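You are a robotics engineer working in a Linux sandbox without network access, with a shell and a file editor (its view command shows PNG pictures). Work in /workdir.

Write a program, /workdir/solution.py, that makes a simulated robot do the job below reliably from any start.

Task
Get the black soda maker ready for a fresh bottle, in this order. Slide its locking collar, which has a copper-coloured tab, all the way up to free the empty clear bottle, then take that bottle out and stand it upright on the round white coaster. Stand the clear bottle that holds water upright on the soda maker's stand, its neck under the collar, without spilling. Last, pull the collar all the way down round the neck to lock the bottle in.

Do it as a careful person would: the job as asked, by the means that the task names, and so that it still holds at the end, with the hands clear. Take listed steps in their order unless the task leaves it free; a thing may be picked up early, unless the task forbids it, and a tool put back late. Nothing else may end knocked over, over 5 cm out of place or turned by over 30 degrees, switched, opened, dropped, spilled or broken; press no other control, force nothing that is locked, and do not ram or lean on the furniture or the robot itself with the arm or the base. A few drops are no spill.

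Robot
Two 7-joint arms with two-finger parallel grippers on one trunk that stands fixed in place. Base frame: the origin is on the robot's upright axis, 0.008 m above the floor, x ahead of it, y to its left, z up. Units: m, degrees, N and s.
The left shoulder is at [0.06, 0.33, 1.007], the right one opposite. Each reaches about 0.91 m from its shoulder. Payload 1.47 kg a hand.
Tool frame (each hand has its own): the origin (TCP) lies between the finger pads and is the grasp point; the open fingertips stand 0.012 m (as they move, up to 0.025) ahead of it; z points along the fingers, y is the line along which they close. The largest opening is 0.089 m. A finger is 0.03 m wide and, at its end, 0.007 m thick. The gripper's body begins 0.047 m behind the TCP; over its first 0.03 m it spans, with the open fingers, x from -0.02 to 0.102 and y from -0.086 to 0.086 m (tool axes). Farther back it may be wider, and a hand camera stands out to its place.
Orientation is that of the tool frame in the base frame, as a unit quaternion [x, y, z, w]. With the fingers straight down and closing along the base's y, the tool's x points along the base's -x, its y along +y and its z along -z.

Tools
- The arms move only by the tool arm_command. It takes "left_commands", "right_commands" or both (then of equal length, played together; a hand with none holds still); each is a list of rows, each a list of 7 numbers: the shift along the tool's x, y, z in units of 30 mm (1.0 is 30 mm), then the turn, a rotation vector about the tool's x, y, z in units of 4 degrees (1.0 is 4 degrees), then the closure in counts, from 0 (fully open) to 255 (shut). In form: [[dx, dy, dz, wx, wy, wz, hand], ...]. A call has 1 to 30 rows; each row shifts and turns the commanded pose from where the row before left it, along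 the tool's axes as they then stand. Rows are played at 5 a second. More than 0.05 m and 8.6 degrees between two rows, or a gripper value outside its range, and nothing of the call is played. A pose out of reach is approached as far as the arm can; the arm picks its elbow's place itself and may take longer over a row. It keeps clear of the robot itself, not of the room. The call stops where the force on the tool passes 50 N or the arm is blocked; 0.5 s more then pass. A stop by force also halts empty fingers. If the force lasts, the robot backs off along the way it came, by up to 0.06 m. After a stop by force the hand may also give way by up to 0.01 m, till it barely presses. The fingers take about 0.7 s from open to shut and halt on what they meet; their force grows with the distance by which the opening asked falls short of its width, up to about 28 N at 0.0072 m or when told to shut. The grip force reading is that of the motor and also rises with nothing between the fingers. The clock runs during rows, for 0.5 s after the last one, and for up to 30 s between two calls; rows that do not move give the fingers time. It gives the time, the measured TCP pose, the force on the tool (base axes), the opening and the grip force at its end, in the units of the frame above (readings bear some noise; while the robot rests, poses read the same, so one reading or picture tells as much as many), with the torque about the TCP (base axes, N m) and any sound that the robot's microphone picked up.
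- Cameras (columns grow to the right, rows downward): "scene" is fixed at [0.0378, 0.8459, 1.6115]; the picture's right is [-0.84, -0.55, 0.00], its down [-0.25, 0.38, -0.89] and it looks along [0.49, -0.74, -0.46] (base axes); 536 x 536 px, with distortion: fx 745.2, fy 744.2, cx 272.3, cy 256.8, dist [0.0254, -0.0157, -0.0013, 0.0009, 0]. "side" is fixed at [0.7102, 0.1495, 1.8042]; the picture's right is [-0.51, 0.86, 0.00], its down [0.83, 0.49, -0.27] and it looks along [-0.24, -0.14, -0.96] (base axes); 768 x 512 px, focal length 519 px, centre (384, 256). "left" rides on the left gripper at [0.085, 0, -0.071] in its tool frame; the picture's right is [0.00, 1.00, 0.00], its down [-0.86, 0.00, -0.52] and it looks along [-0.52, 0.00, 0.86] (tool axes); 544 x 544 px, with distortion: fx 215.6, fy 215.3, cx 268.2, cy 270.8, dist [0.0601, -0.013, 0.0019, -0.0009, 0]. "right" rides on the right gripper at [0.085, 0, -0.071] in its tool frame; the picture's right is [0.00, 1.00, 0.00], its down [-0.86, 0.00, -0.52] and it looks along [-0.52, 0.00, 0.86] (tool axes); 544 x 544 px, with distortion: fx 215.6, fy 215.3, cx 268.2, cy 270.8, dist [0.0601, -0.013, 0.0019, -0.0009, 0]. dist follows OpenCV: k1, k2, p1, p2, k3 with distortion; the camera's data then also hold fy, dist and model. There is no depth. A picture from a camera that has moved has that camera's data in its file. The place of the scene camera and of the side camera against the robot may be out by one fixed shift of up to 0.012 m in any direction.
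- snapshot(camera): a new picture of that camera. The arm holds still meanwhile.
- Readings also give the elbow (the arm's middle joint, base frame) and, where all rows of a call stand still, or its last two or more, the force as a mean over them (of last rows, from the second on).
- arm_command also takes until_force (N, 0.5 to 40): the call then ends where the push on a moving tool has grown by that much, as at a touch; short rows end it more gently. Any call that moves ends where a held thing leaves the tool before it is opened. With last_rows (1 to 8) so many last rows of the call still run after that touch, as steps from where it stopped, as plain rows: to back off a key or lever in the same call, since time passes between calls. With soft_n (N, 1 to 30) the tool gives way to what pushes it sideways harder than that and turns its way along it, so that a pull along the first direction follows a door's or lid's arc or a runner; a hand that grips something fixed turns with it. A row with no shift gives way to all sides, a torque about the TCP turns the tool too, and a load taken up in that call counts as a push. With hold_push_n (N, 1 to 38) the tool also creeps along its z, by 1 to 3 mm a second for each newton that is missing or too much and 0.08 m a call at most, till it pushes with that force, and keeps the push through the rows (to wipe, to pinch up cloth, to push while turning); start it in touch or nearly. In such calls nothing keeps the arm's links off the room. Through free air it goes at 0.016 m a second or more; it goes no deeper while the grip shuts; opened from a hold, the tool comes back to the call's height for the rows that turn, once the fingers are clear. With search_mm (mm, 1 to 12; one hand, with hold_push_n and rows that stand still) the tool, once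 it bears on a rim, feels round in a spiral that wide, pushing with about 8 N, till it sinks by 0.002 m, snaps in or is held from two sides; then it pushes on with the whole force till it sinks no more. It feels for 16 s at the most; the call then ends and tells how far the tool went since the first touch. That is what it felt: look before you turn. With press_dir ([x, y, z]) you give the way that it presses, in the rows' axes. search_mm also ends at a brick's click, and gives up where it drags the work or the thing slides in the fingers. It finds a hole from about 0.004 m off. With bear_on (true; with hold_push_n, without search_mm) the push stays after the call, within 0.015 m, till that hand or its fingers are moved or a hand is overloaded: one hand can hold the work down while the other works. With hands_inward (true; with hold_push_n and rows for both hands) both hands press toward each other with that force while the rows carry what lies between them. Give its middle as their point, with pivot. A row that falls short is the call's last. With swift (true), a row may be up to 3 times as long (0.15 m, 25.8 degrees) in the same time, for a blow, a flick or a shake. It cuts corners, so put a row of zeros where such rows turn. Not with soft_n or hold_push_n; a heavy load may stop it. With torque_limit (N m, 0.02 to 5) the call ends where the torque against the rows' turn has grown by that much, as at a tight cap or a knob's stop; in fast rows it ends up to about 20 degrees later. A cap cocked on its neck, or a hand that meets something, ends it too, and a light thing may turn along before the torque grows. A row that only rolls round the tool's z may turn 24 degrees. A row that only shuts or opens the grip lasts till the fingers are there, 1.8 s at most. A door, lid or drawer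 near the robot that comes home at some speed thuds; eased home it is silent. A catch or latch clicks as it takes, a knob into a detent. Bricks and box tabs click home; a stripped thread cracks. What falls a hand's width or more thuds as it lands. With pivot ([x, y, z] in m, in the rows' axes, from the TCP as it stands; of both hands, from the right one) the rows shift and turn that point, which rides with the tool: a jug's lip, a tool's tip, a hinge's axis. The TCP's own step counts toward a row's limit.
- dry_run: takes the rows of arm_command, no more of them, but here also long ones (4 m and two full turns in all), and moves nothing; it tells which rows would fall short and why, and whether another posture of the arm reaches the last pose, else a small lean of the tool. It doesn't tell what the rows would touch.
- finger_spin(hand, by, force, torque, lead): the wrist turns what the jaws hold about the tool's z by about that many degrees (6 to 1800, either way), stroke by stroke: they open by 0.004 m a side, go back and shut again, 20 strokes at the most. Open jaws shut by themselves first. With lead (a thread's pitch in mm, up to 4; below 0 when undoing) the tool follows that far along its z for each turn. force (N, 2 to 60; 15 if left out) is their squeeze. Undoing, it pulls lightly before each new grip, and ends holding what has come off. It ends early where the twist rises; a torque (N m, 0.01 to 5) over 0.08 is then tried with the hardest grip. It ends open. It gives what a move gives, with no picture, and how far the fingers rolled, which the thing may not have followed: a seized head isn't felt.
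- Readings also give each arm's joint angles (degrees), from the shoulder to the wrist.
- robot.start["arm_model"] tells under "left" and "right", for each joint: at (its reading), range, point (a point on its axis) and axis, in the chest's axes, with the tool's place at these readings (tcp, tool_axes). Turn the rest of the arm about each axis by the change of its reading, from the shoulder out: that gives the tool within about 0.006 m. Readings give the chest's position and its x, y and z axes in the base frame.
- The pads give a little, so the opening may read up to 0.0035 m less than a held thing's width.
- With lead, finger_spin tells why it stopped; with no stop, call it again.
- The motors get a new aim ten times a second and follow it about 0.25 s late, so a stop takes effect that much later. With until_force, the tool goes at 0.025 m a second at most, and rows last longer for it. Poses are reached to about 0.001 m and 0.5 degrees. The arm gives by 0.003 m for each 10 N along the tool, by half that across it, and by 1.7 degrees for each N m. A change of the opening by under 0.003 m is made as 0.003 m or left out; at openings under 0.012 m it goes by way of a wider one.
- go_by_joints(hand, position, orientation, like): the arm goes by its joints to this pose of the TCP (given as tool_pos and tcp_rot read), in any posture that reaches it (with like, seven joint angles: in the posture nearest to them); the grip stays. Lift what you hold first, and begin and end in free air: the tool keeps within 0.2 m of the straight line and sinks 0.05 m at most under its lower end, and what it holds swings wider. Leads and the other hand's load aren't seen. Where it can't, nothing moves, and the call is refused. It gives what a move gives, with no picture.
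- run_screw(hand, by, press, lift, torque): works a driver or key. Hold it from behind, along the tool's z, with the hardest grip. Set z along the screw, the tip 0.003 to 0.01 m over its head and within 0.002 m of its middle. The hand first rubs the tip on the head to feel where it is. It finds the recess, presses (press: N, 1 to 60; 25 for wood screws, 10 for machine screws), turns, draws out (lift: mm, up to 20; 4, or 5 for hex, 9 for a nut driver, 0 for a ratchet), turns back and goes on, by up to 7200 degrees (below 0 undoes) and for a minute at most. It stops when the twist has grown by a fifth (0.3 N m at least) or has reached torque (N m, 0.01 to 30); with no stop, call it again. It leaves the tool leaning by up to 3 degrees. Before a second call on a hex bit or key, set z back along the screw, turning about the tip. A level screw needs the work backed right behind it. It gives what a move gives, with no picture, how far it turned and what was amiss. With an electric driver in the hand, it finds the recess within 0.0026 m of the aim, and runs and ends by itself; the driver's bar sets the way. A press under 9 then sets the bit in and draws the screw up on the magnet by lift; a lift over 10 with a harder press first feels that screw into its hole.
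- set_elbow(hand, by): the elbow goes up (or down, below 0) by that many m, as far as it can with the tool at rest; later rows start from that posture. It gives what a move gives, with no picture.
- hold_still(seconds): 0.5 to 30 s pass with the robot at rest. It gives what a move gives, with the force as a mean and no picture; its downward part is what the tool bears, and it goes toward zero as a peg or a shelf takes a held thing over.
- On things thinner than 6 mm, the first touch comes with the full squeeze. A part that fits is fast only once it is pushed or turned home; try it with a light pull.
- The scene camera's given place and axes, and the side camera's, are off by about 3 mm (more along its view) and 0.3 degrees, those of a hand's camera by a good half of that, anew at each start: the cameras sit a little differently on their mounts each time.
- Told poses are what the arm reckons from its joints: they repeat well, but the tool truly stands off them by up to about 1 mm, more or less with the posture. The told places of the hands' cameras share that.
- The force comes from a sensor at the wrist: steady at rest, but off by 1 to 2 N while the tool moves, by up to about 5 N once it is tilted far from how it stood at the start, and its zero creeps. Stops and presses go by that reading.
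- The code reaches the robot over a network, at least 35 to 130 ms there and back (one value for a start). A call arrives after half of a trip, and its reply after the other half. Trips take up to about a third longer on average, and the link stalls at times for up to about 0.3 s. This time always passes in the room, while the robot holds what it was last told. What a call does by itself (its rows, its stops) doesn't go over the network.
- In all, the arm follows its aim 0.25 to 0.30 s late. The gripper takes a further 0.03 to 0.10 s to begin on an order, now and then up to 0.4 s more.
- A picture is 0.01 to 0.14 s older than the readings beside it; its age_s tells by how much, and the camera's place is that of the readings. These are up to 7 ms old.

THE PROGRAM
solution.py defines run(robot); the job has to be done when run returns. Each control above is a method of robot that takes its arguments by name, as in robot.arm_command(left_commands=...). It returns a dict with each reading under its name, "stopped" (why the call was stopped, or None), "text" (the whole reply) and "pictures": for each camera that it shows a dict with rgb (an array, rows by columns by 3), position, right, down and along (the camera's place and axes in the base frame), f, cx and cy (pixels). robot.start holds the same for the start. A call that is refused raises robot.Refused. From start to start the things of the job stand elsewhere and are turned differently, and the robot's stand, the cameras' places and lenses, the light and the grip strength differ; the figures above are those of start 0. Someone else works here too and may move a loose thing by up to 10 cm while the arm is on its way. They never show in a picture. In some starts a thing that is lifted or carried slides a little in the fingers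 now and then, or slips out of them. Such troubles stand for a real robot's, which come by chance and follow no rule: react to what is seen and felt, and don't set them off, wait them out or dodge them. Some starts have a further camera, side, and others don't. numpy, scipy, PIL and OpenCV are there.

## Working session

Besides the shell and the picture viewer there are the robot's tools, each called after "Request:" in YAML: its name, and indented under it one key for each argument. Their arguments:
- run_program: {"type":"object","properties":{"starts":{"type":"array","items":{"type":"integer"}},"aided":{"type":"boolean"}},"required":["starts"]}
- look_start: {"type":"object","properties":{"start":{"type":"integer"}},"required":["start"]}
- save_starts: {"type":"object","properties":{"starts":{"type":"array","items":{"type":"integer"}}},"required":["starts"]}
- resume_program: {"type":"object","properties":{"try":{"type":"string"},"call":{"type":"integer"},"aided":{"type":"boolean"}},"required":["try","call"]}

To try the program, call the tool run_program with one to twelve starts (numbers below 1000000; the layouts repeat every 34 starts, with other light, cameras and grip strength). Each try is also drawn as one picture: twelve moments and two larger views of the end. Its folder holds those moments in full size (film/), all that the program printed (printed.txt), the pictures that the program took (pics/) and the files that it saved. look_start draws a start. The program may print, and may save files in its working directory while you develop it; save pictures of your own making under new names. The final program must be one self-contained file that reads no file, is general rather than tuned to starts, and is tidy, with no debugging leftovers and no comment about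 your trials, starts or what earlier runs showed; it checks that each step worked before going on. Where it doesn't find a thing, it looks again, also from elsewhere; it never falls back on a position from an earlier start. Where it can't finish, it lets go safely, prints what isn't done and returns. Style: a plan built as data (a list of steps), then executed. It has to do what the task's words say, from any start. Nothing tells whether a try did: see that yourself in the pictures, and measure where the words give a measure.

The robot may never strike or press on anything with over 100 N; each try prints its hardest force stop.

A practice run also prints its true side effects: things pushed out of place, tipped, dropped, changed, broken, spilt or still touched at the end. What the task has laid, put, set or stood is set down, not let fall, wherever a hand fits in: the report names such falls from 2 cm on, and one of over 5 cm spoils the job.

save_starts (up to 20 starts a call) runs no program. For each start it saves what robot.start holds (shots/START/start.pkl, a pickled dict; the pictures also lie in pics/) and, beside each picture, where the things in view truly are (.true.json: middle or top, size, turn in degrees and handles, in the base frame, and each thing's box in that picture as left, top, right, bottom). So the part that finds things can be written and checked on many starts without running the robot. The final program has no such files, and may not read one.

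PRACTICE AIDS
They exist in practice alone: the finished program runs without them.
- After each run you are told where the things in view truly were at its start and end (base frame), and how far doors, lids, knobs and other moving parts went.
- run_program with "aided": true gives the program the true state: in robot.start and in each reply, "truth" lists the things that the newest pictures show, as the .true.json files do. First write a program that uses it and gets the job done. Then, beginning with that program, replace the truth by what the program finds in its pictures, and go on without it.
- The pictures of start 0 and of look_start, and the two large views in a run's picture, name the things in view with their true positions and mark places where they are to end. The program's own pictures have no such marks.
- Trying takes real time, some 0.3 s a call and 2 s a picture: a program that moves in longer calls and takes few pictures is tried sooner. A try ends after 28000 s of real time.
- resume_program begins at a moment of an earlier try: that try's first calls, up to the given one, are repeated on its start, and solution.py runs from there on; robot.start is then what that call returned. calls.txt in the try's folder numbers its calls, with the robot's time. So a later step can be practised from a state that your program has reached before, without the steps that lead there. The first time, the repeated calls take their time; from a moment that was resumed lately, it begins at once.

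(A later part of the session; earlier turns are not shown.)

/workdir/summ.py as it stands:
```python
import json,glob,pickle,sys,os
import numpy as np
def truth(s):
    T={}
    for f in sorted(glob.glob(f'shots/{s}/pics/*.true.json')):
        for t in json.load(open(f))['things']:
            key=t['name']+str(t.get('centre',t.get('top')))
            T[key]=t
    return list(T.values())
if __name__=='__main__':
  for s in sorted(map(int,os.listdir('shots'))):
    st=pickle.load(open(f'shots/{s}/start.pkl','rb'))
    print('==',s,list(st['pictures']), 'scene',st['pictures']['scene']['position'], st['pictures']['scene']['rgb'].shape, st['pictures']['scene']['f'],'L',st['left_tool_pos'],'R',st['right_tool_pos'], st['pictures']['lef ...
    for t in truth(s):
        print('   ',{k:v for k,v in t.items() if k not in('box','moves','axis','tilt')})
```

View /workdir/v/sc0.png

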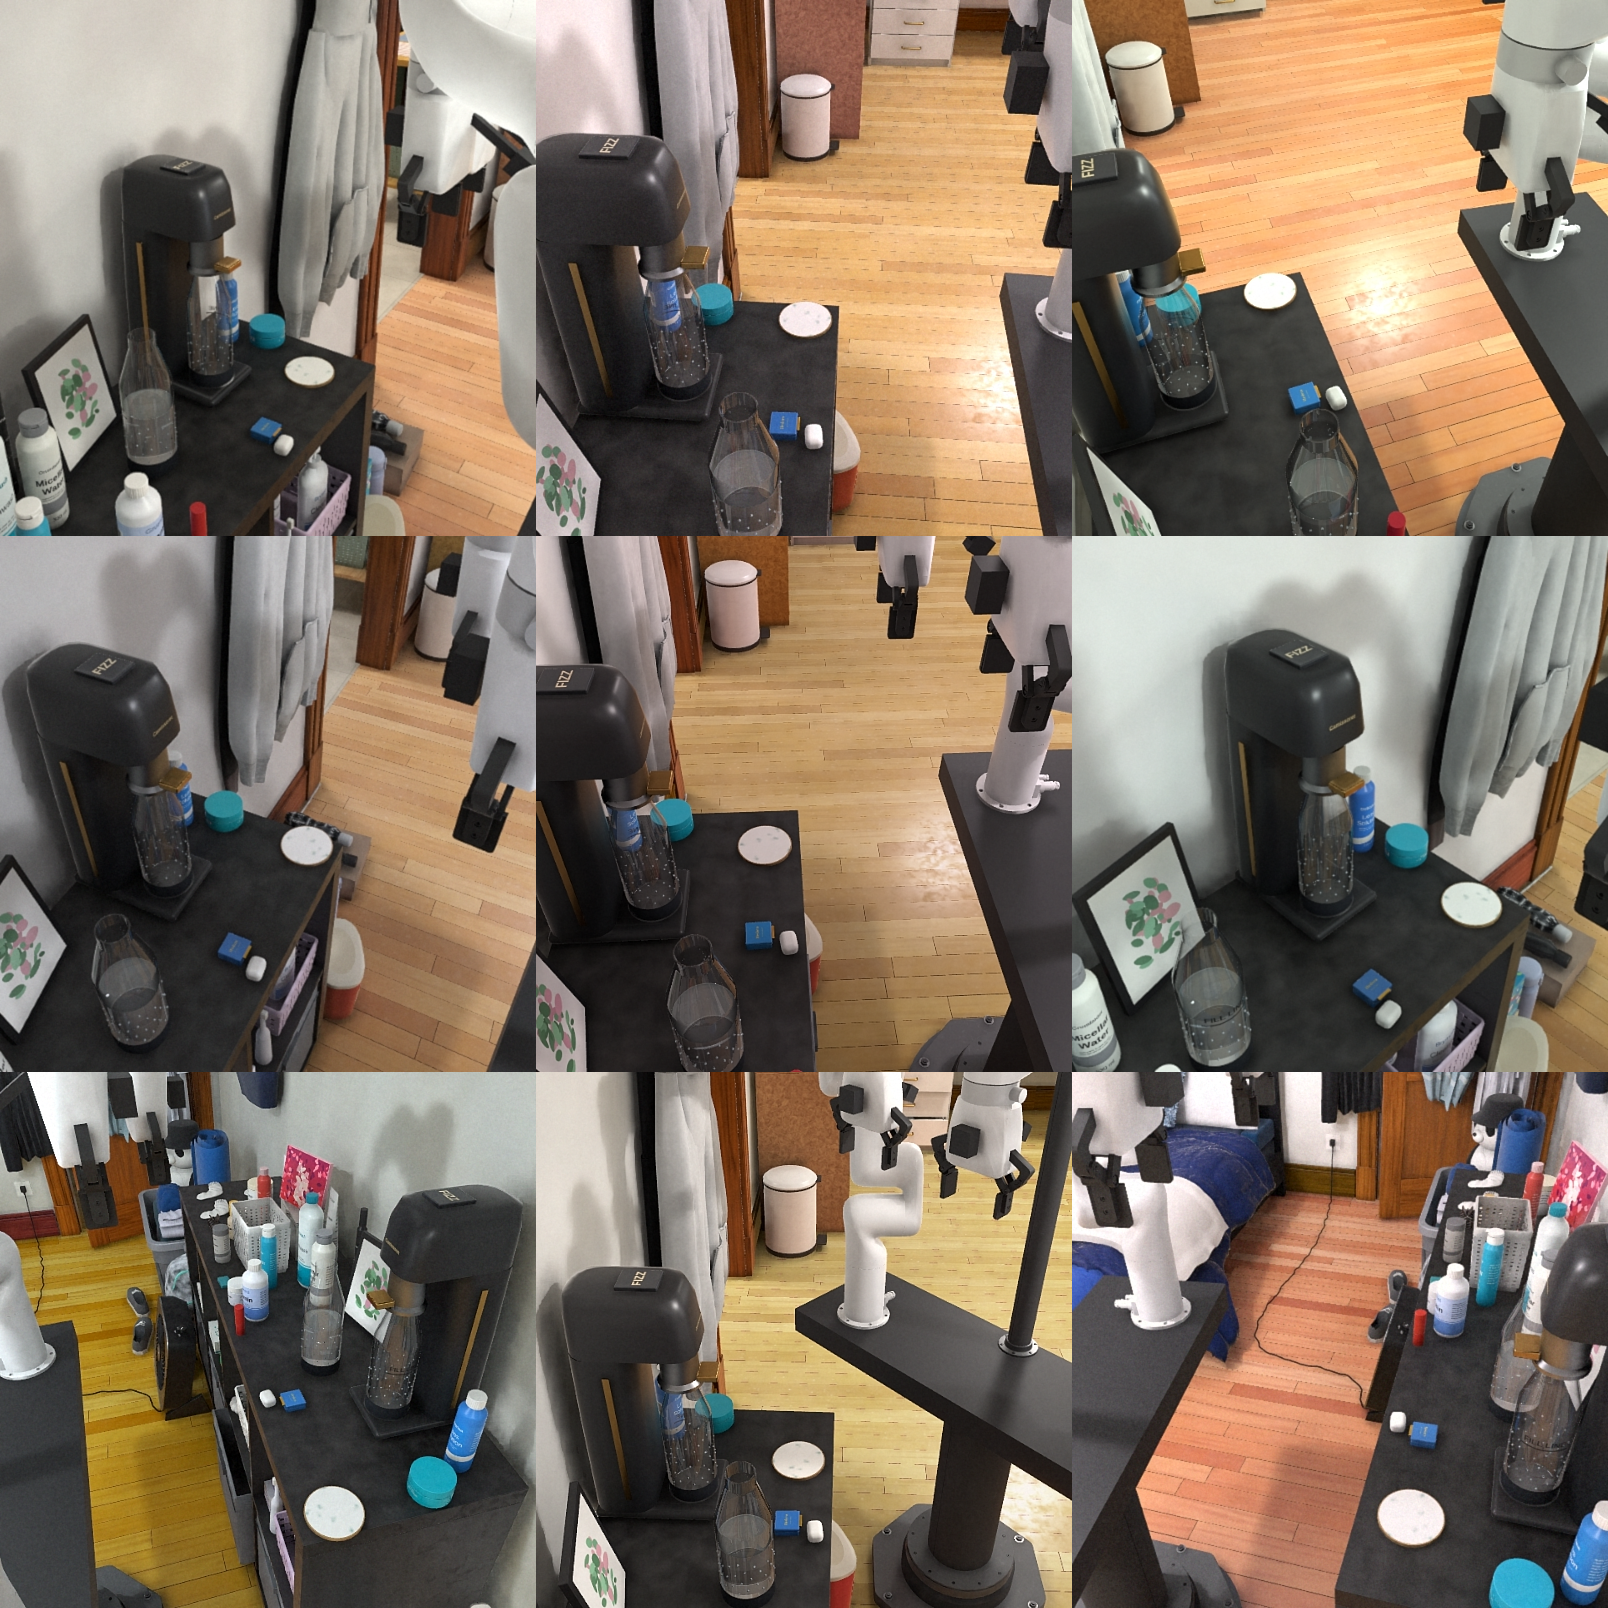

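Request:
save_starts:
  starts: [20,21,22,23,24,25,26,27,28,29,30,31,32,33,34,41,53]

```text
shots/20: start.pkl, pics/000_scene.true.json, pics/000_right.true.json, pics/000_left.true.json, pics/000_side.true.json
shots/21: start.pkl, pics/000_scene.true.json, pics/000_right.true.json, pics/000_left.true.json, pics/000_side.true.json
shots/22: start.pkl, pics/000_scene.true.json, pics/000_right.true.json, pics/000_left.true.json, pics/000_side.true.json
shots/23: start.pkl, pics/000_scene.true.json, pics/000_right.true.json, pics/000_left.true.json, pics/000_side.true.json
shots/24: start.pkl, pics/000_scene.true.json, pics/000_right.true.json, pics/000_left.true.json, pics/000_side.true.json
shots/25: start.pkl, pics/000_scene.true.json, pics/000_right.true.json, pics/000_left.true.json, pics/000_side.true.json
shots/26: start.pkl, pics/000_scene.true.json, pics/000_right.true.json, pics/000_left.true.json, pics/000_side.true.json
shots/27: start.pkl, pics/000_scene.true.json, pics/000_right.true.json, pics/000_left.true.json, pics/000_side.true.json
shots/28: start.pkl, pics/000_scene.true.json, pics/000_right.true.json, pics/000_left.true.json
shots/29: start.pkl, pics/000_scene.true.json, pics/000_right.true.json, pics/000_left.true.json, pics/000_side.true.json
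shots/30: start.pkl, pics/000_scene.true.json, pics/000_right.true.json, pics/000_left.true.json, pics/000_side.true.json
shots/31: start.pkl, pics/000_scene.true.json, pics/000_right.true.json, pics/000_left.true.json, pics/000_side.true.json
shots/32: start.pkl, pics/000_scene.true.json, pics/000_right.true.json, pics/000_left.true.json, pics/000_side.true.json
shots/33: start.pkl, pics/000_scene.true.json, pics/000_right.true.json, pics/000_left.true.json, pics/000_side.true.json
shots/34: start.pkl, pics/000_scene.true.json, pics/000_right.true.json, pics/000_left.true.json, pics/000_side.true.json
shots/41: start.pkl, pics/000_scene.true.json, pics/000_right.true.json, pics/000_left.true.json, pics/000_side.true.json
shots/53: start.pkl, pics/000_scene.true.json, pics/000_right.true.json, pics/000_left.true.json, pics/000_side.true.json
```

```bash
cd /workdir && cat > summ2.py <<'E'
from summ import *
for s in sorted(map(int,os.listdir('shots'))):
    st=pickle.load(open(f'shots/{s}/start.pkl','rb'))
    T=truth(s)
    stand=[t for t in T if t['name']=='soda maker stand'][0]
    co=[t for t in T if 'coaster' in t['name']][0]
    b=[t for t in T if t['name']=='soda bottle']
    b=max(b,key=lambda t:np.hypot(t['centre'][0]-stand['top'][0],t['centre'][1]-stand['top'][1]))
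    yaw=stand['yaw']+90
    a=np.radians(yaw);R=np.array([[np.cos(a),np.sin(a)],[-np.sin(a),np.cos(a)]])
    rel=lambda p:np.round(R@(np.array(p[:2])-stand['top'][:2]),3)
    print(s,len(st['pictures']),stand['top'],yaw,'co',co['centre'][:2],rel(co['centre']),co['size'][0],'b',b['centre'][:2],rel(b['centre']),b['size'][::2], st['pictures']['left']['f'],st['pictures']['left']['rgb'].shape[0])
E
python3 summ2.py; python3 -c "
from PIL import Image
M=Image.new('RGB',(1500,900))
M.paste(Image.open('shots/5/pics/000_scene.png').crop((130,80,330,420)).resize((500,850),Image.LANCZOS),(0,0))
M.paste(Image.open('shots/16/pics/000_scene.png').crop((0,100,250,525)).resize((500,850),Image.LANCZOS),(500,0))
M.paste(Image.open('shots/12/pics/000_scene.png').crop((250,100,500,525)).resize((500,850),Image.LANCZOS),(1000,0))
M.save('v/z.png')"
```

```text
0 4 [0.751, -0.047, 0.782] 1.0 co [0.615, -0.178] [-0.138 -0.129] 0.096 b [0.704, 0.173] [-0.043  0.221] [0.082, 0.245] 215.6 544
1 4 [0.717, -0.044, 0.799] 3.0 co [0.549, -0.226] [-0.177 -0.173] 0.096 b [0.567, 0.18] [-0.138  0.232] [0.082, 0.245] 215.6 544
2 4 [0.753, -0.073, 0.788] 6.0 co [0.602, -0.272] [-0.171 -0.182] 0.096 b [0.591, 0.188] [-0.134  0.277] [0.082, 0.245] 215.6 544
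3 4 [0.734, 0.099, 0.792] 6.0 co [0.578, -0.105] [-0.176 -0.187] 0.096 b [0.608, 0.319] [-0.102  0.232] [0.082, 0.245] 215.6 544
4 4 [0.721, -0.052, 0.789] 0.0 co [0.547, -0.18] [-0.174 -0.128] 0.096 b [0.617, 0.202] [-0.104  0.254] [0.082, 0.245] 215.6 544
5 4 [0.759, -0.009, 0.787] 0.0 co [0.598, -0.175] [-0.161 -0.166] 0.096 b [0.669, 0.265] [-0.09   0.274] [0.082, 0.245] 215.6 544
6 4 [0.724, -0.108, 0.797] -4.0 co [0.54, -0.278] [-0.172 -0.182] 0.096 b [0.662, 0.062] [-0.074  0.165] [0.082, 0.245] 215.6 544
7 4 [0.715, -0.112, 0.796] -46.0 co [0.535, -0.045] [-0.173 -0.083] 0.096 b [0.77, 0.099] [-0.114  0.186] [0.082, 0.245] 215.6 544
8 4 [0.788, -0.078, 0.782] -7.0 co [0.619, -0.148] [-0.159 -0.09 ] 0.096 b [0.782, 0.102] [-0.028  0.178] [0.082, 0.245] 215.6 544
9 4 [0.731, -0.027, 0.791] -2.0 co [0.554, -0.19] [-0.171 -0.169] 0.096 b [0.558, 0.19] [-0.18   0.211] [0.082, 0.245] 215.6 544
10 4 [0.76, -0.092, 0.786] -2.0 co [0.616, -0.135] [-0.142 -0.048] 0.096 b [0.733, 0.19] [-0.037  0.281] [0.082, 0.245] 215.6 544
11 4 [0.764, -0.086, 0.793] -7.0 co [0.597, -0.218] [-0.15  -0.151] 0.096 b [0.715, 0.13] [-0.075  0.208] [0.082, 0.245] 215.6 544
12 4 [0.727, -0.01, 0.795] 2.0 co [0.549, -0.131] [-0.182 -0.115] 0.096 b [0.624, 0.225] [-0.095  0.238] [0.082, 0.245] 215.6 544
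13 4 [0.719, -0.022, 0.793] 0.0 co [0.592, -0.119] [-0.127 -0.097] 0.096 b [0.556, 0.157] [-0.163  0.179] [0.082, 0.245] 215.6 544
14 4 [0.718, -0.094, 0.799] -5.0 co [0.522, -0.164] [-0.189 -0.087] 0.096 b [0.545, 0.149] [-0.194  0.227] [0.082, 0.245] 215.6 544
15 4 [0.756, -0.037, 0.783] 0.0 co [0.626, -0.121] [-0.13  -0.084] 0.096 b [0.639, 0.115] [-0.117  0.152] [0.082, 0.245] 215.6 544
16 4 [0.726, -0.055, 0.799] -4.0 co [0.56, -0.105] [-0.162 -0.061] 0.096 b [0.702, 0.097] [-0.035  0.15 ] [0.082, 0.245] 215.6 544
17 4 [0.753, -0.112, 0.799] -5.0 co [0.605, -0.171] [-0.142 -0.072] 0.096 b [0.722, 0.036] [-0.044  0.145] [0.082, 0.245] 215.6 544
18 4 [0.727, -0.096, 0.798] -4.0 co [0.55, -0.218] [-0.168 -0.134] 0.096 b [0.551, 0.106] [-0.19   0.189] [0.082, 0.245] 215.6 544
19 4 [0.725, -0.086, 0.782] -5.0 co [0.557, -0.234] [-0.154 -0.162] 0.096 b [0.585, -0.081] [-0.14  -0.007] [0.082, 0.245] 215.6 544
20 4 [0.755, -0.03, 0.787] 2.0 co [0.571, -0.138] [-0.188 -0.102] 0.096 b [0.705, 0.13] [-0.044  0.162] [0.082, 0.245] 215.6 544
21 4 [0.762, 0.028, 0.796] 3.0 co [0.653, -0.127] [-0.117 -0.149] 0.096 b [0.72, 0.21] [-0.032  0.184] [0.082, 0.245] 215.6 544
22 4 [0.764, -0.056, 0.795] 1.0 co [0.631, -0.227] [-0.136 -0.169] 0.096 b [0.67, 0.181] [-0.09   0.239] [0.082, 0.245] 215.6 544
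23 4 [0.659, -0.077, 0.788] -42.0 co [0.475, -0.092] [-0.127 -0.134] 0.096 b [0.762, 0.091] [-0.036  0.194] [0.082, 0.245] 215.6 544
24 4 [0.733, -0.101, 0.793] 1.0 co [0.618, -0.122] [-0.115 -0.019] 0.096 b [0.679, 0.197] [-0.049  0.299] [0.082, 0.245] 215.6 544
25 4 [0.766, 0.041, 0.8] 5.0 co [0.645, -0.142] [-0.136 -0.172] 0.096 b [0.697, 0.226] [-0.053  0.19 ] [0.082, 0.245] 215.6 544
26 4 [0.778, -0.058, 0.788] 2.0 co [0.648, -0.224] [-0.136 -0.161] 0.096 b [0.711, 0.178] [-0.059  0.238] [0.082, 0.245] 215.6 544
27 4 [0.752, -0.047, 0.78] 2.0 co [0.614, -0.174] [-0.142 -0.122] 0.096 b [0.717, 0.229] [-0.025  0.277] [0.082, 0.245] 215.6 544
28 3 [0.779, -0.014, 0.786] 6.0 co [0.612, -0.154] [-0.181 -0.122] 0.096 b [0.71, 0.232] [-0.043  0.252] [0.082, 0.245] 215.6 544
29 4 [0.731, -0.062, 0.781] -2.0 co [0.609, -0.143] [-0.119 -0.085] 0.096 b [0.631, 0.235] [-0.11   0.293] [0.082, 0.245] 215.6 544
30 4 [0.725, -0.027, 0.793] -3.0 co [0.529, -0.164] [-0.189 -0.147] 0.096 b [0.617, 0.243] [-0.122  0.264] [0.082, 0.245] 215.6 544
31 4 [0.751, -0.076, 0.799] -7.0 co [0.571, -0.131] [-0.172 -0.077] 0.096 b [0.697, 0.156] [-0.082  0.224] [0.082, 0.245] 215.6 544
32 4 [0.77, -0.074, 0.798] -6.0 co [0.623, -0.191] [-0.134 -0.132] 0.096 b [0.667, 0.173] [-0.128  0.235] [0.082, 0.245] 215.6 544
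33 4 [0.742, -0.061, 0.798] -1.0 co [0.576, -0.21] [-0.163 -0.152] 0.096 b [0.566, 0.157] [-0.18   0.215] [0.082, 0.245] 215.6 544
34 4 [0.751, -0.047, 0.787] 1.0 co [0.615, -0.178] [-0.138 -0.129] 0.096 b [0.704, 0.173] [-0.043  0.221] [0.082, 0.245] 215.6 544
41 4 [0.778, -0.077, 0.786] -1.0 co [0.603, -0.157] [-0.174 -0.083] 0.096 b [0.668, 0.111] [-0.113  0.186] [0.082, 0.245] 215.6 544
53 4 [0.725, -0.086, 0.788] -5.0 co [0.557, -0.234] [-0.154 -0.162] 0.096 b [0.585, -0.081] [-0.14  -0.007] [0.082, 0.245] 215.6 544
```

View /workdir/v/z.png

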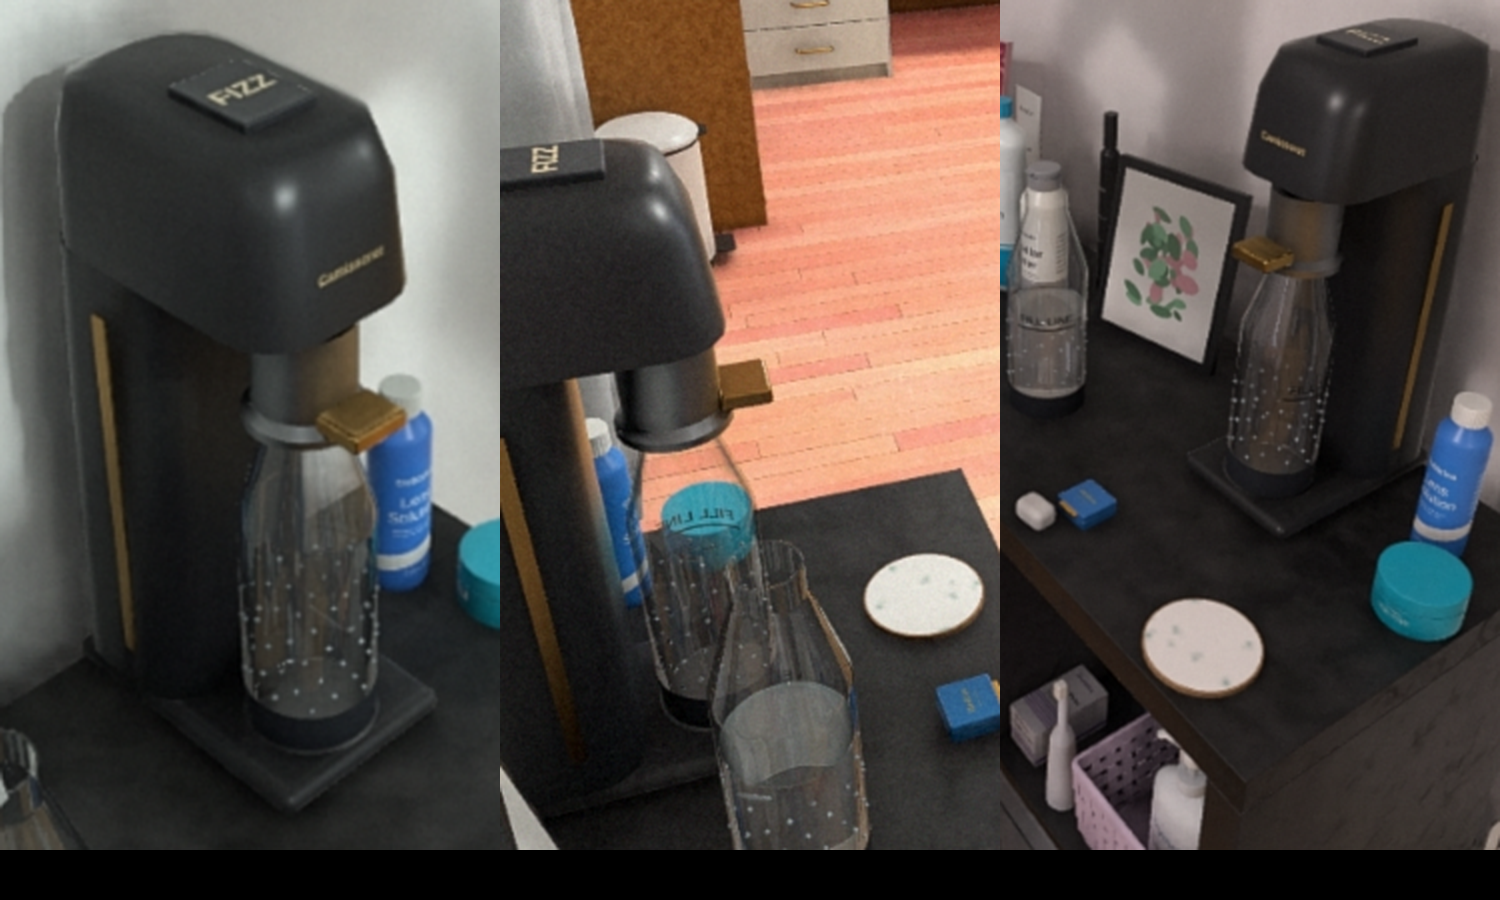

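```bash
cd /workdir; python3 -c "
from PIL import Image
M=Image.new('RGB',(1600,1080))
for i,s in enumerate([19,23]):
    M.paste(Image.open(f'shots/{s}/pics/000_scene.png'),(0,540*i))
    M.paste(Image.open(f'shots/{s}/pics/000_left.png').crop((60,140,440,480)).resize((532,476)).rotate(180),(536,540*i))
    M.paste(Image.open(f'shots/{s}/pics/000_side.png').resize((532,355)),(1068,540*i))
M.save('v/z.png')"; pip list 2>/dev/null | head -40; free -g
```

```text
               total        used        free      shared  buff/cache   available
Mem:               3           0           3           0           0           3
Swap:              0           0           0
```

View /workdir/v/z.png

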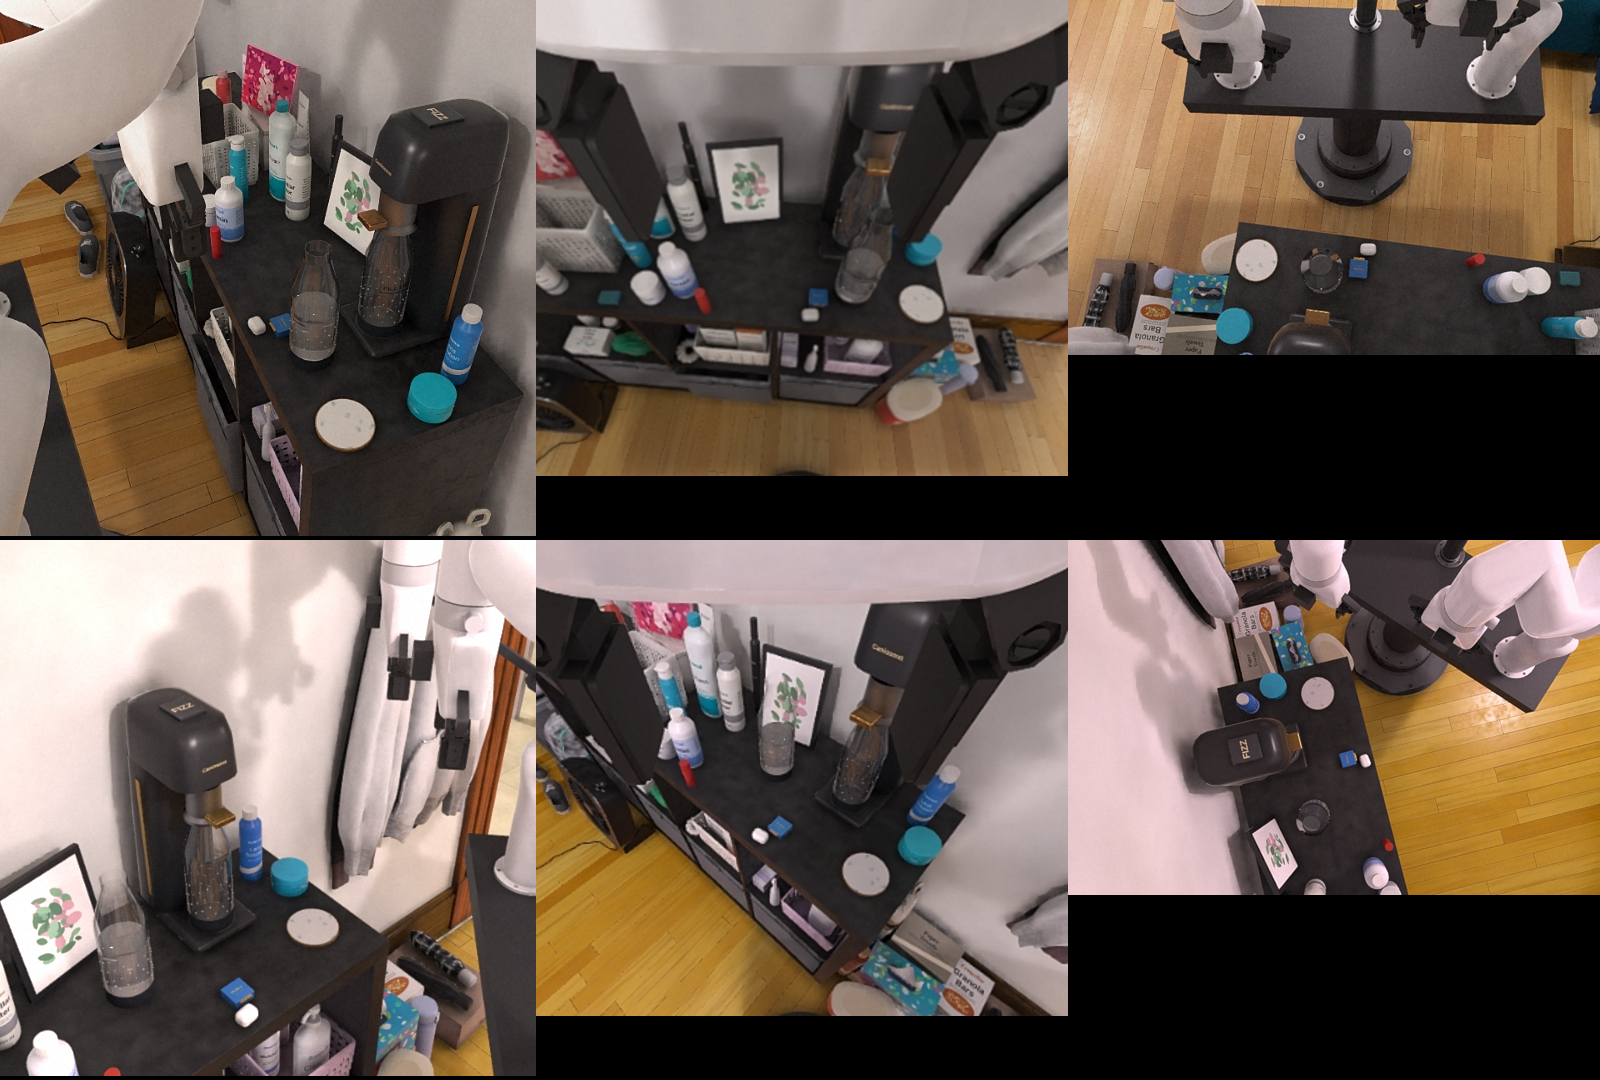

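```bash
cd /workdir && mkdir -p dev && cat > dev/kin.py <<'E'
import numpy as np, pickle
from scipy.spatial.transform import Rotation as Rot
from scipy.optimize import least_squares
st=pickle.load(open('/workdir/shots/0/start.pkl','rb'))
CH=np.array(st['chest position'])
def rod(a,t):
    K=np.array([[0,-a[2],a[1]],[a[2],0,-a[0]],[-a[1],a[0],0]])
    return np.eye(3)+np.sin(t)*K+(1-np.cos(t))*K@K
class Kin:
    def __init__(s,side):
        m=st['arm_model'][side]
        s.at=np.array(m['at']);s.rng=np.array(m['range']);s.pt=np.array(m['point']);s.ax=np.array(m['axis']);s.ax/=np.linalg.norm(s.ax,axis=1)[:,None]
        s.tcp=np.array(m['tcp']);s.R0=Rot.from_matrix(np.array(m['tool_axes']).T).as_matrix()
    def fk(s,q):
        R=np.eye(3);t=np.zeros(3);pts=[];axs=[]
        for i in range(7):
            pts.append(R@s.pt[i]+t+CH);axs.append(R@s.ax[i])
            Ri=rod(s.ax[i],np.radians(q[i]-s.at[i]))
            t=t+R@(s.pt[i]-Ri@s.pt[i]);R=R@Ri
        return R@s.tcp+t+CH,R@s.R0,np.array(pts),np.array(axs)
    def ik(s,p,R,q0,n=60):
        q=np.array(q0,float)
        for k in range(n):
            pp,RR,pts,axs=s.fk(q)
            e=np.r_[p-pp,0.3*Rot.from_matrix(R@RR.T).as_rotvec()]
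            if np.linalg.norm(e)<1e-4:break
            J=np.vstack([np.cross(axs,pp-pts).T,0.3*axs.T])
            dq=J.T@np.linalg.solve(J@J.T+1e-4*np.eye(6),e)
            dq*=min(1,0.3/np.abs(dq).max())
            q=np.clip(q+np.degrees(dq),s.rng[:,0],s.rng[:,1])
        return q,np.linalg.norm(e)
def ori(yaw,pitch=0,roll=0):
    # roll 0: camera below
    return (Rot.from_euler('z',yaw,degrees=True)*Rot.from_euler('y',90+pitch,degrees=True)*Rot.from_euler('z',roll,degrees=True)).as_matrix()
if __name__=='__main__':
    np.set_printoptions(precision=2,suppress=True,linewidth=200)
    for side in('left','right'):
        K=Kin(side)
        sg=1 if side=='left' else -1
        q=K.at.copy();p,R,_,_=K.fk(q)
        def go(p1,R1):
            global q,p,R
            rv=Rot.from_matrix(R1@R.T).as_rotvec();em=0
            for t in np.linspace(0,1,30):
                q,e=K.ik(p+(np.array(p1)-p)*t,Rot.from_rotvec(rv*t).as_matrix()@R,q);em=max(e,em)
            p,R=np.array(p1),R1
            pts=K.fk(q)[2]
            print(side,p,q.round(),round(em,4),'elb',pts[3],'wr',pts[4])
        go([0.5,0.18*sg,1.15],ori(0))
        go([0.55,0.1*sg,1.01],ori(0))
        go([0.6,-.05,1.01],ori(0))
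        go([0.75,-.05,1.01],ori(0))
        go([0.55,0.22*sg,1.0],ori(0))
        go([0.55,0.32*sg,1.0],ori(0))
        go([0.45,0.32*sg,1.0],ori(0))
E
python3 dev/kin.py
```

```text
left [0.5  0.18 1.15] [   4.  -37.   19.  148. -133.   26.  -32.] 0.0001 elb [-0.08  0.32  1.27] wr [0.25 0.22 1.21]
left [0.55 0.1  1.01] [   5.   -2.   33.  144. -134.   61.  -25.] 0.0001 elb [0.09 0.3  1.3 ] wr [0.3  0.13 1.08]
left [ 0.6  -0.05  1.01] [  16.   24.   37.  117. -129.   73.  -42.] 0.0001 elb [0.21 0.26 1.26] wr [0.35 0.   1.07]
left [ 0.75 -0.05  1.01] [  14.   43.   32.   87. -138.   60.  -50.] 0.0001 elb [0.28 0.25 1.19] wr [0.5  0.01 1.06]
left [0.55 0.22 1.  ] [  -5.  -12.   26.  155. -155.   54.  -10.] 0.0001 elb [0.05 0.31 1.3 ] wr [0.3  0.23 1.07]
left [0.55 0.32 1.  ] [ -14.  -15.   16.  158. -175.   53.    3.] 0.015 elb [0.04 0.31 1.3 ] wr [0.3  0.32 1.08]
left [0.45 0.32 1.  ] [ -20.  -46.   31.  176. -175.   43.   19.] 0.0149 elb [-0.1   0.24  1.24] wr [0.2  0.3  1.07]
right [ 0.5  -0.18  1.15] [  46.  -38.  -16.  152. -129.   44.  -53.] 0.0 elb [-0.03 -0.44  1.27] wr [ 0.25 -0.24  1.2 ]
right [ 0.55 -0.1   1.01] [  53.   -2.  -14.  144. -134.   62.  -26.] 0.0001 elb [ 0.09 -0.31  1.3 ] wr [ 0.3  -0.13  1.08]
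right [ 0.6  -0.05  1.01] [  53.   10.  -14.  130. -132.   59.  -27.] 0.0001 elb [ 0.13 -0.26  1.29] wr [ 0.35 -0.08  1.08]
right [ 0.75 -0.05  1.01] [  42.   31.  -17.   99. -137.   43.  -25.] 0.0001 elb [ 0.21 -0.21  1.23] wr [ 0.5  -0.08  1.08]
right [ 0.55 -0.22  1.  ] [  42.  -12.  -22.  155. -156.   58.  -18.] 0.0001 elb [ 0.06 -0.35  1.3 ] wr [ 0.3  -0.24  1.07]
right [ 0.55 -0.32  1.  ] [  30.  -17.  -30.  158. -175.   54.  -10.] 0.0169 elb [ 0.04 -0.37  1.3 ] wr [ 0.3  -0.33  1.07]
right [ 0.45 -0.32  1.  ] [  -2.  -42.    7.  176. -175.   44.    2.] 0.0168 elb [-0.1  -0.32  1.26] wr [ 0.2  -0.32  1.08]
```

```bash
cd /workdir && cat > dev/base.py <<'E'
import numpy as np, cv2, pickle
from scipy.spatial.transform import Rotation as Rot
np.set_printoptions(precision=4,suppress=True,linewidth=200)
def ori(yaw,pitch=0,roll=0):
    return Rot.from_euler('ZYZ',[yaw,90+pitch,roll],degrees=True)
class Arm:
    def __init__(s,bot,side):
        s.bot=bot;s.side=side;s.grip=0
    @property
    def p(s): return np.array(s.bot.last[s.side+'_tool_pos'])
    @property
    def R(s): return Rot.from_quat(s.bot.last[s.side+'_tcp_rot'])
    def show(s,tag=''):
        r=s.bot.last;k=s.side
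        print(tag,k,'t',r['clock'],s.p,(s.R.as_euler('ZYZ',degrees=True)-[0,90,0]).round(1),'F',r[k+'_force'],'M',r[k+'_moment'],'w',r[k+'_grip_width'],r[k+'_finger_force'],'q',r[k+'_joint angles'],r['stopped'],r.get('sound'))
    def rows(s,p,R,step=0.04,turn=7):
        p0,R0=s.p,s.R
        p=p0 if p is None else np.array(p);R=R0 if R is None else R
        rv=(R*R0.inv()).as_rotvec()
        n=int(max(1,np.ceil(np.linalg.norm(p-p0)/step),np.ceil(np.degrees(np.linalg.norm(rv))/turn)))
        out=[];Rp=R0
        for i in range(1,n+1):
            Ri=Rot.from_rotvec(rv*i/n)*R0
            out.append([*map(float,Rp.inv().apply((p-p0)/n)/0.03),*map(float,np.degrees((Rp.inv()*Ri).as_rotvec())/4),s.grip]);Rp=Ri
        return out
    def play(s,rows,**kw):
        for i in range(0,len(rows),30):
            s.bot.last=s.bot.robot.arm_command(**{s.side+'_commands':rows[i:i+30]},**kw)
            if s.bot.last['stopped']:break
        s.show()
        return s.bot.last
    def move(s,p=None,R=None,step=0.04,turn=7,**kw):
        return s.play(s.rows(p,R,step,turn),**kw)
    def setgrip(s,g):
        s.grip=g;return s.play([[0]*6+[g]]*3)
class Bot:
    def __init__(s,robot):
        s.robot=robot;s.last=robot.start;s.L=Arm(s,'left');s.Rr=Arm(s,'right');s.pics=[]
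    def snap(s,cam,tag=''):
        r=s.robot.snapshot(camera=cam);P=dict(r['pictures'][cam]);P['tag']=tag;P['cam']=cam;P['truth']=r.get('truth')
        P['read']={k:v for k,v in s.last.items() if k not in('pictures','text','truth','arm_model')}
        s.pics.append(P);pickle.dump(s.pics,open('pics.pkl','wb'));return r
def truth(r):
    T=r['truth']
    if isinstance(T,dict): T=T.get('things',T)
    return T
E
cat > dev/e1.py <<'E'
def run(robot):
    B=Bot(robot);L,R=B.L,B.Rr
    print(robot.start['truth'])
    T=truth(robot.start)
    st=[t for t in T if t['name']=='soda maker stand'][0];S=np.array(st['top']);yaw=st['yaw']+90
    M=Rot.from_euler('z',yaw,degrees=True);W=lambda *v:S+M.apply(v)
    r=R.move(W(-0.30,-0.12,0.33),ori(yaw+10,55));print(r['text'],list(r),list(r['pictures']))
    r=B.snap('right');print(r['text'],list(r))
    L.move(W(-0.30,0.22,0.33),ori(yaw,55));B.snap('left')
    L.move(W(-0.22,0.22,0.28),ori(yaw,35));B.snap('left')
    L.move(W(-0.16,0.22,0.212),ori(yaw+10,20));B.snap('left')
    L.move(W(-0.12,0.21,0.212),ori(yaw+10,0));B.snap('left');B.snap('scene')
    L.move(W(-0.30,0.26,0.33),ori(yaw,55))
    R.move(W(-0.20,-0.05,0.30),ori(yaw+10,35));B.snap('right')
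    R.move(W(-0.16,0,0.25),ori(yaw,20));B.snap('right')
    R.move(W(-0.10,0,0.25),ori(yaw,0));B.snap('right')
    R.move(W(-0.11,0,0.30),ori(yaw,25));B.snap('right')
    R.move(W(-0.11,-0.11,0.30),ori(yaw+10,25))
    R.move(W(-0.11,-0.13,0.30),ori(yaw+10,55));B.snap('right');B.snap('scene')
    R.move(W(-0.30,-0.2,0.33),ori(yaw,55))
    print(robot.dry_run(left_commands=L.rows(W(-0.08,0.13,0.31),ori(yaw-60,40)))['text'])
    L.move(W(-0.08,0.13,0.36),ori(yaw-60,50));B.snap('left');B.snap('scene')
E
cat dev/base.py dev/e1.py > solution.py
```

```text
(no output)
```

Request:
run_program:
  starts: [0]
  aided: true

```text
start 0: the program ran to its end; ended at 26 s after 29 calls; force stops 0; side effects: none; picture: runs/003_start0/film.png
truly, at the start (base frame, m): soda maker sealing collar middle [0.744, -0.047, 1.031], slid to 0.0358 (shut 0.0, open 0.036); soda bottle middle [0.751, -0.047, 0.905], turned 1.0 degrees; blank coaster middle [0.615, -0.178, 0.765], turned 27.0 degrees; soda bottle middle [0.704, 0.173, 0.885], turned 127.0 degrees; soda maker stand top [0.751, -0.047, 0.782], turned -89.0 degrees
truly, at the end (base frame, m): soda maker sealing collar middle [0.744, -0.047, 1.031], slid to 0.0358 (shut 0.0, open 0.036); soda bottle middle [0.751, -0.047, 0.905], turned 1.0 degrees; blank coaster middle [0.615, -0.178, 0.765], turned 27.0 degrees; soda bottle middle [0.704, 0.173, 0.885], turned 127.0 degrees; soda maker stand top [0.751, -0.047, 0.782], turned -89.0 degrees; soda maker gas button middle [0.793, -0.046, 1.188], slid to -0.0 (shut 0.0, open 0.005); soda maker middle [0.803, -0.046, 0.974], turned -89.0 degrees; micellar water bottle lid middle [0.751, 0.348, 0.949], turned to -0.0 degrees (shut 0.0, open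 130.0); vitamin bottle cap middle [0.582, 0.329, 0.9], turned -81.0 degrees; picture frame middle [0.834, 0.212, 0.866], turned -76.0 degrees; shine spray bottle cap middle [0.842, 0.345, 0.979], turned -93.0 degrees; blush compact lid middle [0.584, 0.017, 0.776], turned to -0.0 degrees (shut 0.0, open 120.0); blush compact middle [0.585, 0.017, 0.768], turned -87.0 degrees; earbud case middle [0.539, 0.033, 0.773], turned -81.0 degrees; lipstick cap middle [0.531, 0.268, 0.814], turned -88.0 degrees; lens solution bottle cap middle [0.819, -0.19, 0.915], turned -96.0 degrees
truly, parts that move: soda maker sealing collar slides from 0 (shut) to 36 (open) mm: 35.8 at the start, 35.8 to 35.8 on the way, 35.8 at the end; soda maker gas button slides from 0 (shut) to 5 (open) mm: -0 at the start, -0 to -0 on the way, -0 at the end; blush compact lid turns from 0 (shut) to 120 (open) degrees: -0 at the start, -0 to -0 on the way, -0 at the end; micellar water bottle lid turns from 0 (shut) to 130 (open) degrees: -0 at the start, -0 to -0 on the way, -0 at the end; toner bottle lid turns from 0 (shut) to 130 (open) degrees: -0 at the start, -0 to -0 on the way, -0 at the end
 about the tool's z of", 'chest position', 'chest axes', 'truth', 'pictures'] []
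taken ['stopped', 'text', 'taken', 'truth', 'pictures']
 left t 3.9 [0.4463 0.1676 1.1125] [ 0.9 55.4  0.2] F [-0.2, 0.1, 0.5] M [-0.01, 0.02, -0.03] w 0.0888 0.2 q [31.9, -34.3, -1.4, 136.2, -23.8, 50.1, -137.9] None None
 left t 5.3 [0.5286 0.1691 1.0624] [ 1.2 34.8  0. ] F [-0.3, 0.2, 1.0] M [-0.03, 0.11, -0.05] w 0.0888 0.1 q [6.5, -23.0, 11.1, 143.4, -63.0, 13.6, -103.7] None None
 left t 6.8 [0.5874 0.1709 0.9934] [10.7 19.7 -0.4] F [-0.4, 0.8, 1.1] M [-0.04, 0.17, -0.13] w 0.0888 0.0 q [-8.4, -3.8, 33.3, 135.6, -115.2, 36.3, -43.5] None None
 left t 8.3 [0.6272 0.1608 0.9942] [11.1  0.1  0.3] F [-0.5, 0.2, 1.6] M [-0.01, 0.24, -0.08] w 0.0888 0.1 q [-4.4, 10.9, 35.2, 134.2, -134.3, 66.8, -30.5] None None
 left t 11.1 [0.4459 0.2072 1.1118] [ 0.9 55.  -0.2] F [0.0, 0.5, 0.7] M [-0.06, 0.07, -0.06] w 0.0888 0.1 q [29.7, -38.6, -4.6, 139.5, -23.6, 49.1, -142.7] None None
 right t 12.5 [ 0.5527 -0.1003  1.0816] [10.7 35.2  0.1] F [0.2, 0.0, 0.1] M [-0.02, 0.04, 0.01] w 0.0888 0.0 q [51.6, -15.7, -26.3, 132.8, -70.7, 17.6, -106.8] None None
 right t 14.1 [ 0.5904 -0.0493  1.0327] [ 1.1 19.8 -0.1] F [-0.3, 0.3, 0.3] M [-0.03, 0.04, -0.03] w 0.0888 0.1 q [50.7, 1.4, -16.4, 124.8, -110.2, 33.0, -53.6] None None
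 right t 15.6 [ 0.6509 -0.0489  1.0314] [1.1 0.  0. ] F [0.3, 0.4, -0.1] M [0.0, 0.0, -0.05] w 0.0888 0.1 q [53.0, 14.3, -19.6, 119.9, -135.1, 50.0, -26.9] None None
 right t 17.2 [ 0.6408 -0.0488  1.0831] [ 1.1 25.1 -0. ] F [0.1, 0.4, 0.6] M [-0.03, 0.08, -0.06] w 0.0888 0.1 q [49.0, 5.6, -21.1, 112.6, -88.4, 23.2, -77.6] None None
 right t 18.8 [ 0.6433 -0.1598  1.0813] [11.1 24.7 -0.1] F [-0.2, 0.3, 0.2] M [-0.04, 0.01, -0.05] w 0.0888 0.1 q [38.2, 1.1, -27.7, 113.0, -131.5, -1.0, -48.3] None None
 right t 20.8 [ 0.6432 -0.1779  1.0815] [11.3 55.3  0.2] F [0.3, 0.3, 0.3] M [-0.05, 0.07, -0.03] w 0.0888 0.0 q [49.2, 0.2, -34.2, 112.2, -3.8, 32.9, -173.4] None None
 right t 23.0 [ 0.4538 -0.2521  1.1118] [ 0.8 54.6 -0. ] F [-0.1, 0.2, -0.2] M [-0.03, -0.01, -0.02] w 0.0888 0.2 q [41.4, -43.6, -19.6, 140.5, -34.1, 51.4, -143.3] None None
left hand would fall short: row 9 (row 9: joint 7 at its end (1 is at the shoulder); short by 0.019 m and 5.0 degrees; another posture of the arm reaches the last pose)
 left t 26.0 [0.6475 0.0929 1.1386] [-53.9  50.5  -0.3] F [0.0, 0.1, 0.5] M [0.03, 0.04, -0.05] w 0.0888 0.1 q [147.0, -86.7, -50.2, 89.7, -89.5, 90.4, -175.4] None None
```

```bash
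cd /workdir; ls runs/003_start0 runs/003_start0/pics; head -c 3500 runs/003_start0/printed.txt; cat > dev/mos.py <<'E'
import sys,pickle,numpy as np
from PIL import Image
P=pickle.load(open(sys.argv[1]+'/pics.pkl','rb'))
idx=[int(a) for a in sys.argv[2:]] or range(len(P))
n=len(idx);c=min(n,3);r=(n+c-1)//c
M=Image.new('RGB',(544*c,544*r))
for k,i in enumerate(idx):
    im=Image.fromarray(P[i]['rgb'])
    if P[i]['down'][2]>0: im=im.rotate(180)
    M.paste(im,(k%c*544,k//c*544))
M.save('/workdir/v/m.png')
E
python3 dev/mos.py runs/003_start0 0 1 2 3 4 6 7 8 10
```

```text
runs/003_start0:
calls.txt
film
film.png
pics
pics.pkl
printed.txt
solution.py

runs/003_start0/pics:
000_left.json
000_left.png
000_right.json
000_right.png
000_scene.json
000_scene.png
000_side.json
000_side.png
002_right.json
002_right.png
004_left.json
004_left.png
007_left.json
007_left.png
009_left.json
009_left.png
011_left.json
011_left.png
012_scene.json
012_scene.png
015_right.json
015_right.png
018_right.json
018_right.png
020_right.json
020_right.png
022_right.json
022_right.png
026_right.json
026_right.png
027_scene.json
027_scene.png
031_left.json
031_left.png
033_scene.json
033_scene.png
[{'name': 'soda maker sealing collar', 'centre': [0.744, -0.047, 1.031], 'handles': [[0.701, -0.048, 1.028]], 'moves': 'slides', 'axis': [0.0, 0.0, -1.0], 'now': 0.0358, 'shut_open': [0.0, 0.036]}, {'name': 'soda bottle', 'centre': [0.751, -0.047, 0.905], 'size': [0.082, 0.081, 0.245], 'yaw': 1.0, 'tilt': 0, 'foot_top_z': [0.782, 1.027]}, {'name': 'blank coaster', 'centre': [0.615, -0.178, 0.765], 'size': [0.096, 0.096, 0.006], 'yaw': 27.0, 'tilt': 0, 'foot_top_z': [0.762, 0.768]}, {'name': 'soda bottle', 'centre': [0.704, 0.173, 0.885], 'size': [0.082, 0.081, 0.245], 'yaw': 127.0, 'tilt': 0, 'foot_top_z':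 [0.762, 1.007]}, {'name': 'soda maker stand', 'top': [0.751, -0.047, 0.782], 'size': [0.04, 0.04], 'yaw': -89.0}]
 right t 1.9 [ 0.4529 -0.1727  1.1114] [11.  55.   0.1] F [0.2, -0.1, 0.6] M [0.0, 0.07, 0.01] w 0.0888 0.0 q [62.3, -41.3, -27.6, 136.7, -40.6, 53.2, -138.4] None None
clock: 1.9
left_tool_pos: [0.301, 0.109, 1.2732]
left_tcp_rot: [0.0, 1.0, -0.001, 0.0]
left_force: [-0.2, -0.2, 0.2]
left_moment: [0.01, -0.02, 0.0]
left_grip_width: 0.0888
left_finger_force: 0.1
left_joint angles: [38.7, -15.1, 2.7, 79.7, 0.8, 115.3, -138.3]
left_elbow: [0.038, 0.3441, 1.3041]
right_tool_pos: [0.4529, -0.1727, 1.1114]
right_tcp_rot: [-0.091, 0.949, 0.029, 0.299]
right_force: [0.2, -0.1, 0.6]
right_moment: [0.0, 0.07, 0.01]
right_grip_width: 0.0888
right_finger_force: 0.0
right_joint angles: [62.3, -41.3, -27.6, 136.7, -40.6, 53.2, -138.4]
right_elbow: [0.008, -0.4819, 1.2579]
right joints allow a turn about the tool's z of: [360.0, -50.0]
chest position: [-0.0, -0.0001, 1.0069]
chest axes: [[1.0, 0.0, 0.0001], [0.0, 1.0, 0.0001], [-0.0001, -0.0001, 1.0]] ['stopped', 'text', 'clock', 'left_tool_pos', 'left_tcp_rot', 'left_force', 'left_moment', 'left_grip_width', 'left_finger_force', 'left_joint angles', 'left_elbow', 'right_tool_pos', 'right_tcp_rot', 'right_force', 'right_moment', 'right_grip_width', 'right_finger_force', 'right_joint angles', 'right_elbow', "right joints allow a turn about the tool's z of", 'chest position', 'chest axes', 'truth', 'pictures'] []
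taken ['stopped', 'text', 'taken', 'truth', 'pictures']
 left t 3.9 [0.4463 0.1676 1.1125] [ 0.9 55.4  0.2] F [-0.2, 0.1, 0.5] M [-0.01, 0.02, -0.03] w 0.0888 0.2 q [31.9, -34.3, -1.4, 136.2, -23.8, 50.1, -137.9] None None
 left t 5.3 [0.5286 0.1691 1.0624] [ 1.2 34.8  0. ] F [-0.3, 0.2, 1.0] M [-0.03, 0.11, -0.05] w 0.0888 0.1 q [6.5, -23.0, 11.1, 143.4, -63.0, 13.6, -103.7] None None
 left t 6.8 [0.5874 0.1709 0.9934] [10.7 19.7 -0.4] F [-0.4, 0.8, 1.1] M [-0.04, 0.17, -0.13] w 0.0888 0.0 q [-8.4, -3.8, 33.3, 135.6, -115.2, 36.3, -43.5] None None
 left t 8.3 [0.6272 0.1608 0.9942] [11.1  0.1  0.3] F [-0.5, 0.2, 1.6] M [-0.01, 0.24, -0.08] w 0.0888 0.1 q [-4.4, 10.9, 35.2, 134.2, -134.3, 66.8, -30.5] None None
 left t 11.1 [0.4459 0.2072 1.1118] [ 0.9 55.  -0.2] F [0.0, 0.5, 0.7] M [-0.06, 0.07, -0.06] w 0.0888 0.1 q [29.7, -38.6, -4.6, 139.5, -23.6, 49.1, -142.7] None None
 right t 12.5 [ 0.5527 -0.1003  1.0816] [10.7 35.2  0.1] F [0.2, 0.0, 0.1] M [-0.02, 0.04, 0.01] w 0.0888 0.0 q [51.6, -15.7, -26.3, 132.8, -70.7, 17.6, -106.8] None None
 right t 14.1 [ 0.5904 -0.0493  1.0327] [ 1.1 19.8 -0.1] F [-0.3, 0.3, 0.3] M [-0.03, 0.04, -0.03] w 0.0888 0.1 q [50.7, 1.4, -16.4, 124.8, -110.2, 33.0, -53.6] None None
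 right t 15.6 [ 0.6509 -0.0489  1.0314] [1.1 0.  0. ] F [0.3, 0.4, -0.1] M [0.0, 0.0, -0.05] w 0.0888 0.1 q [53.0, 14.3, -19.6, 119.9, -135.1, 50.0, -26.9] None None
 right
```

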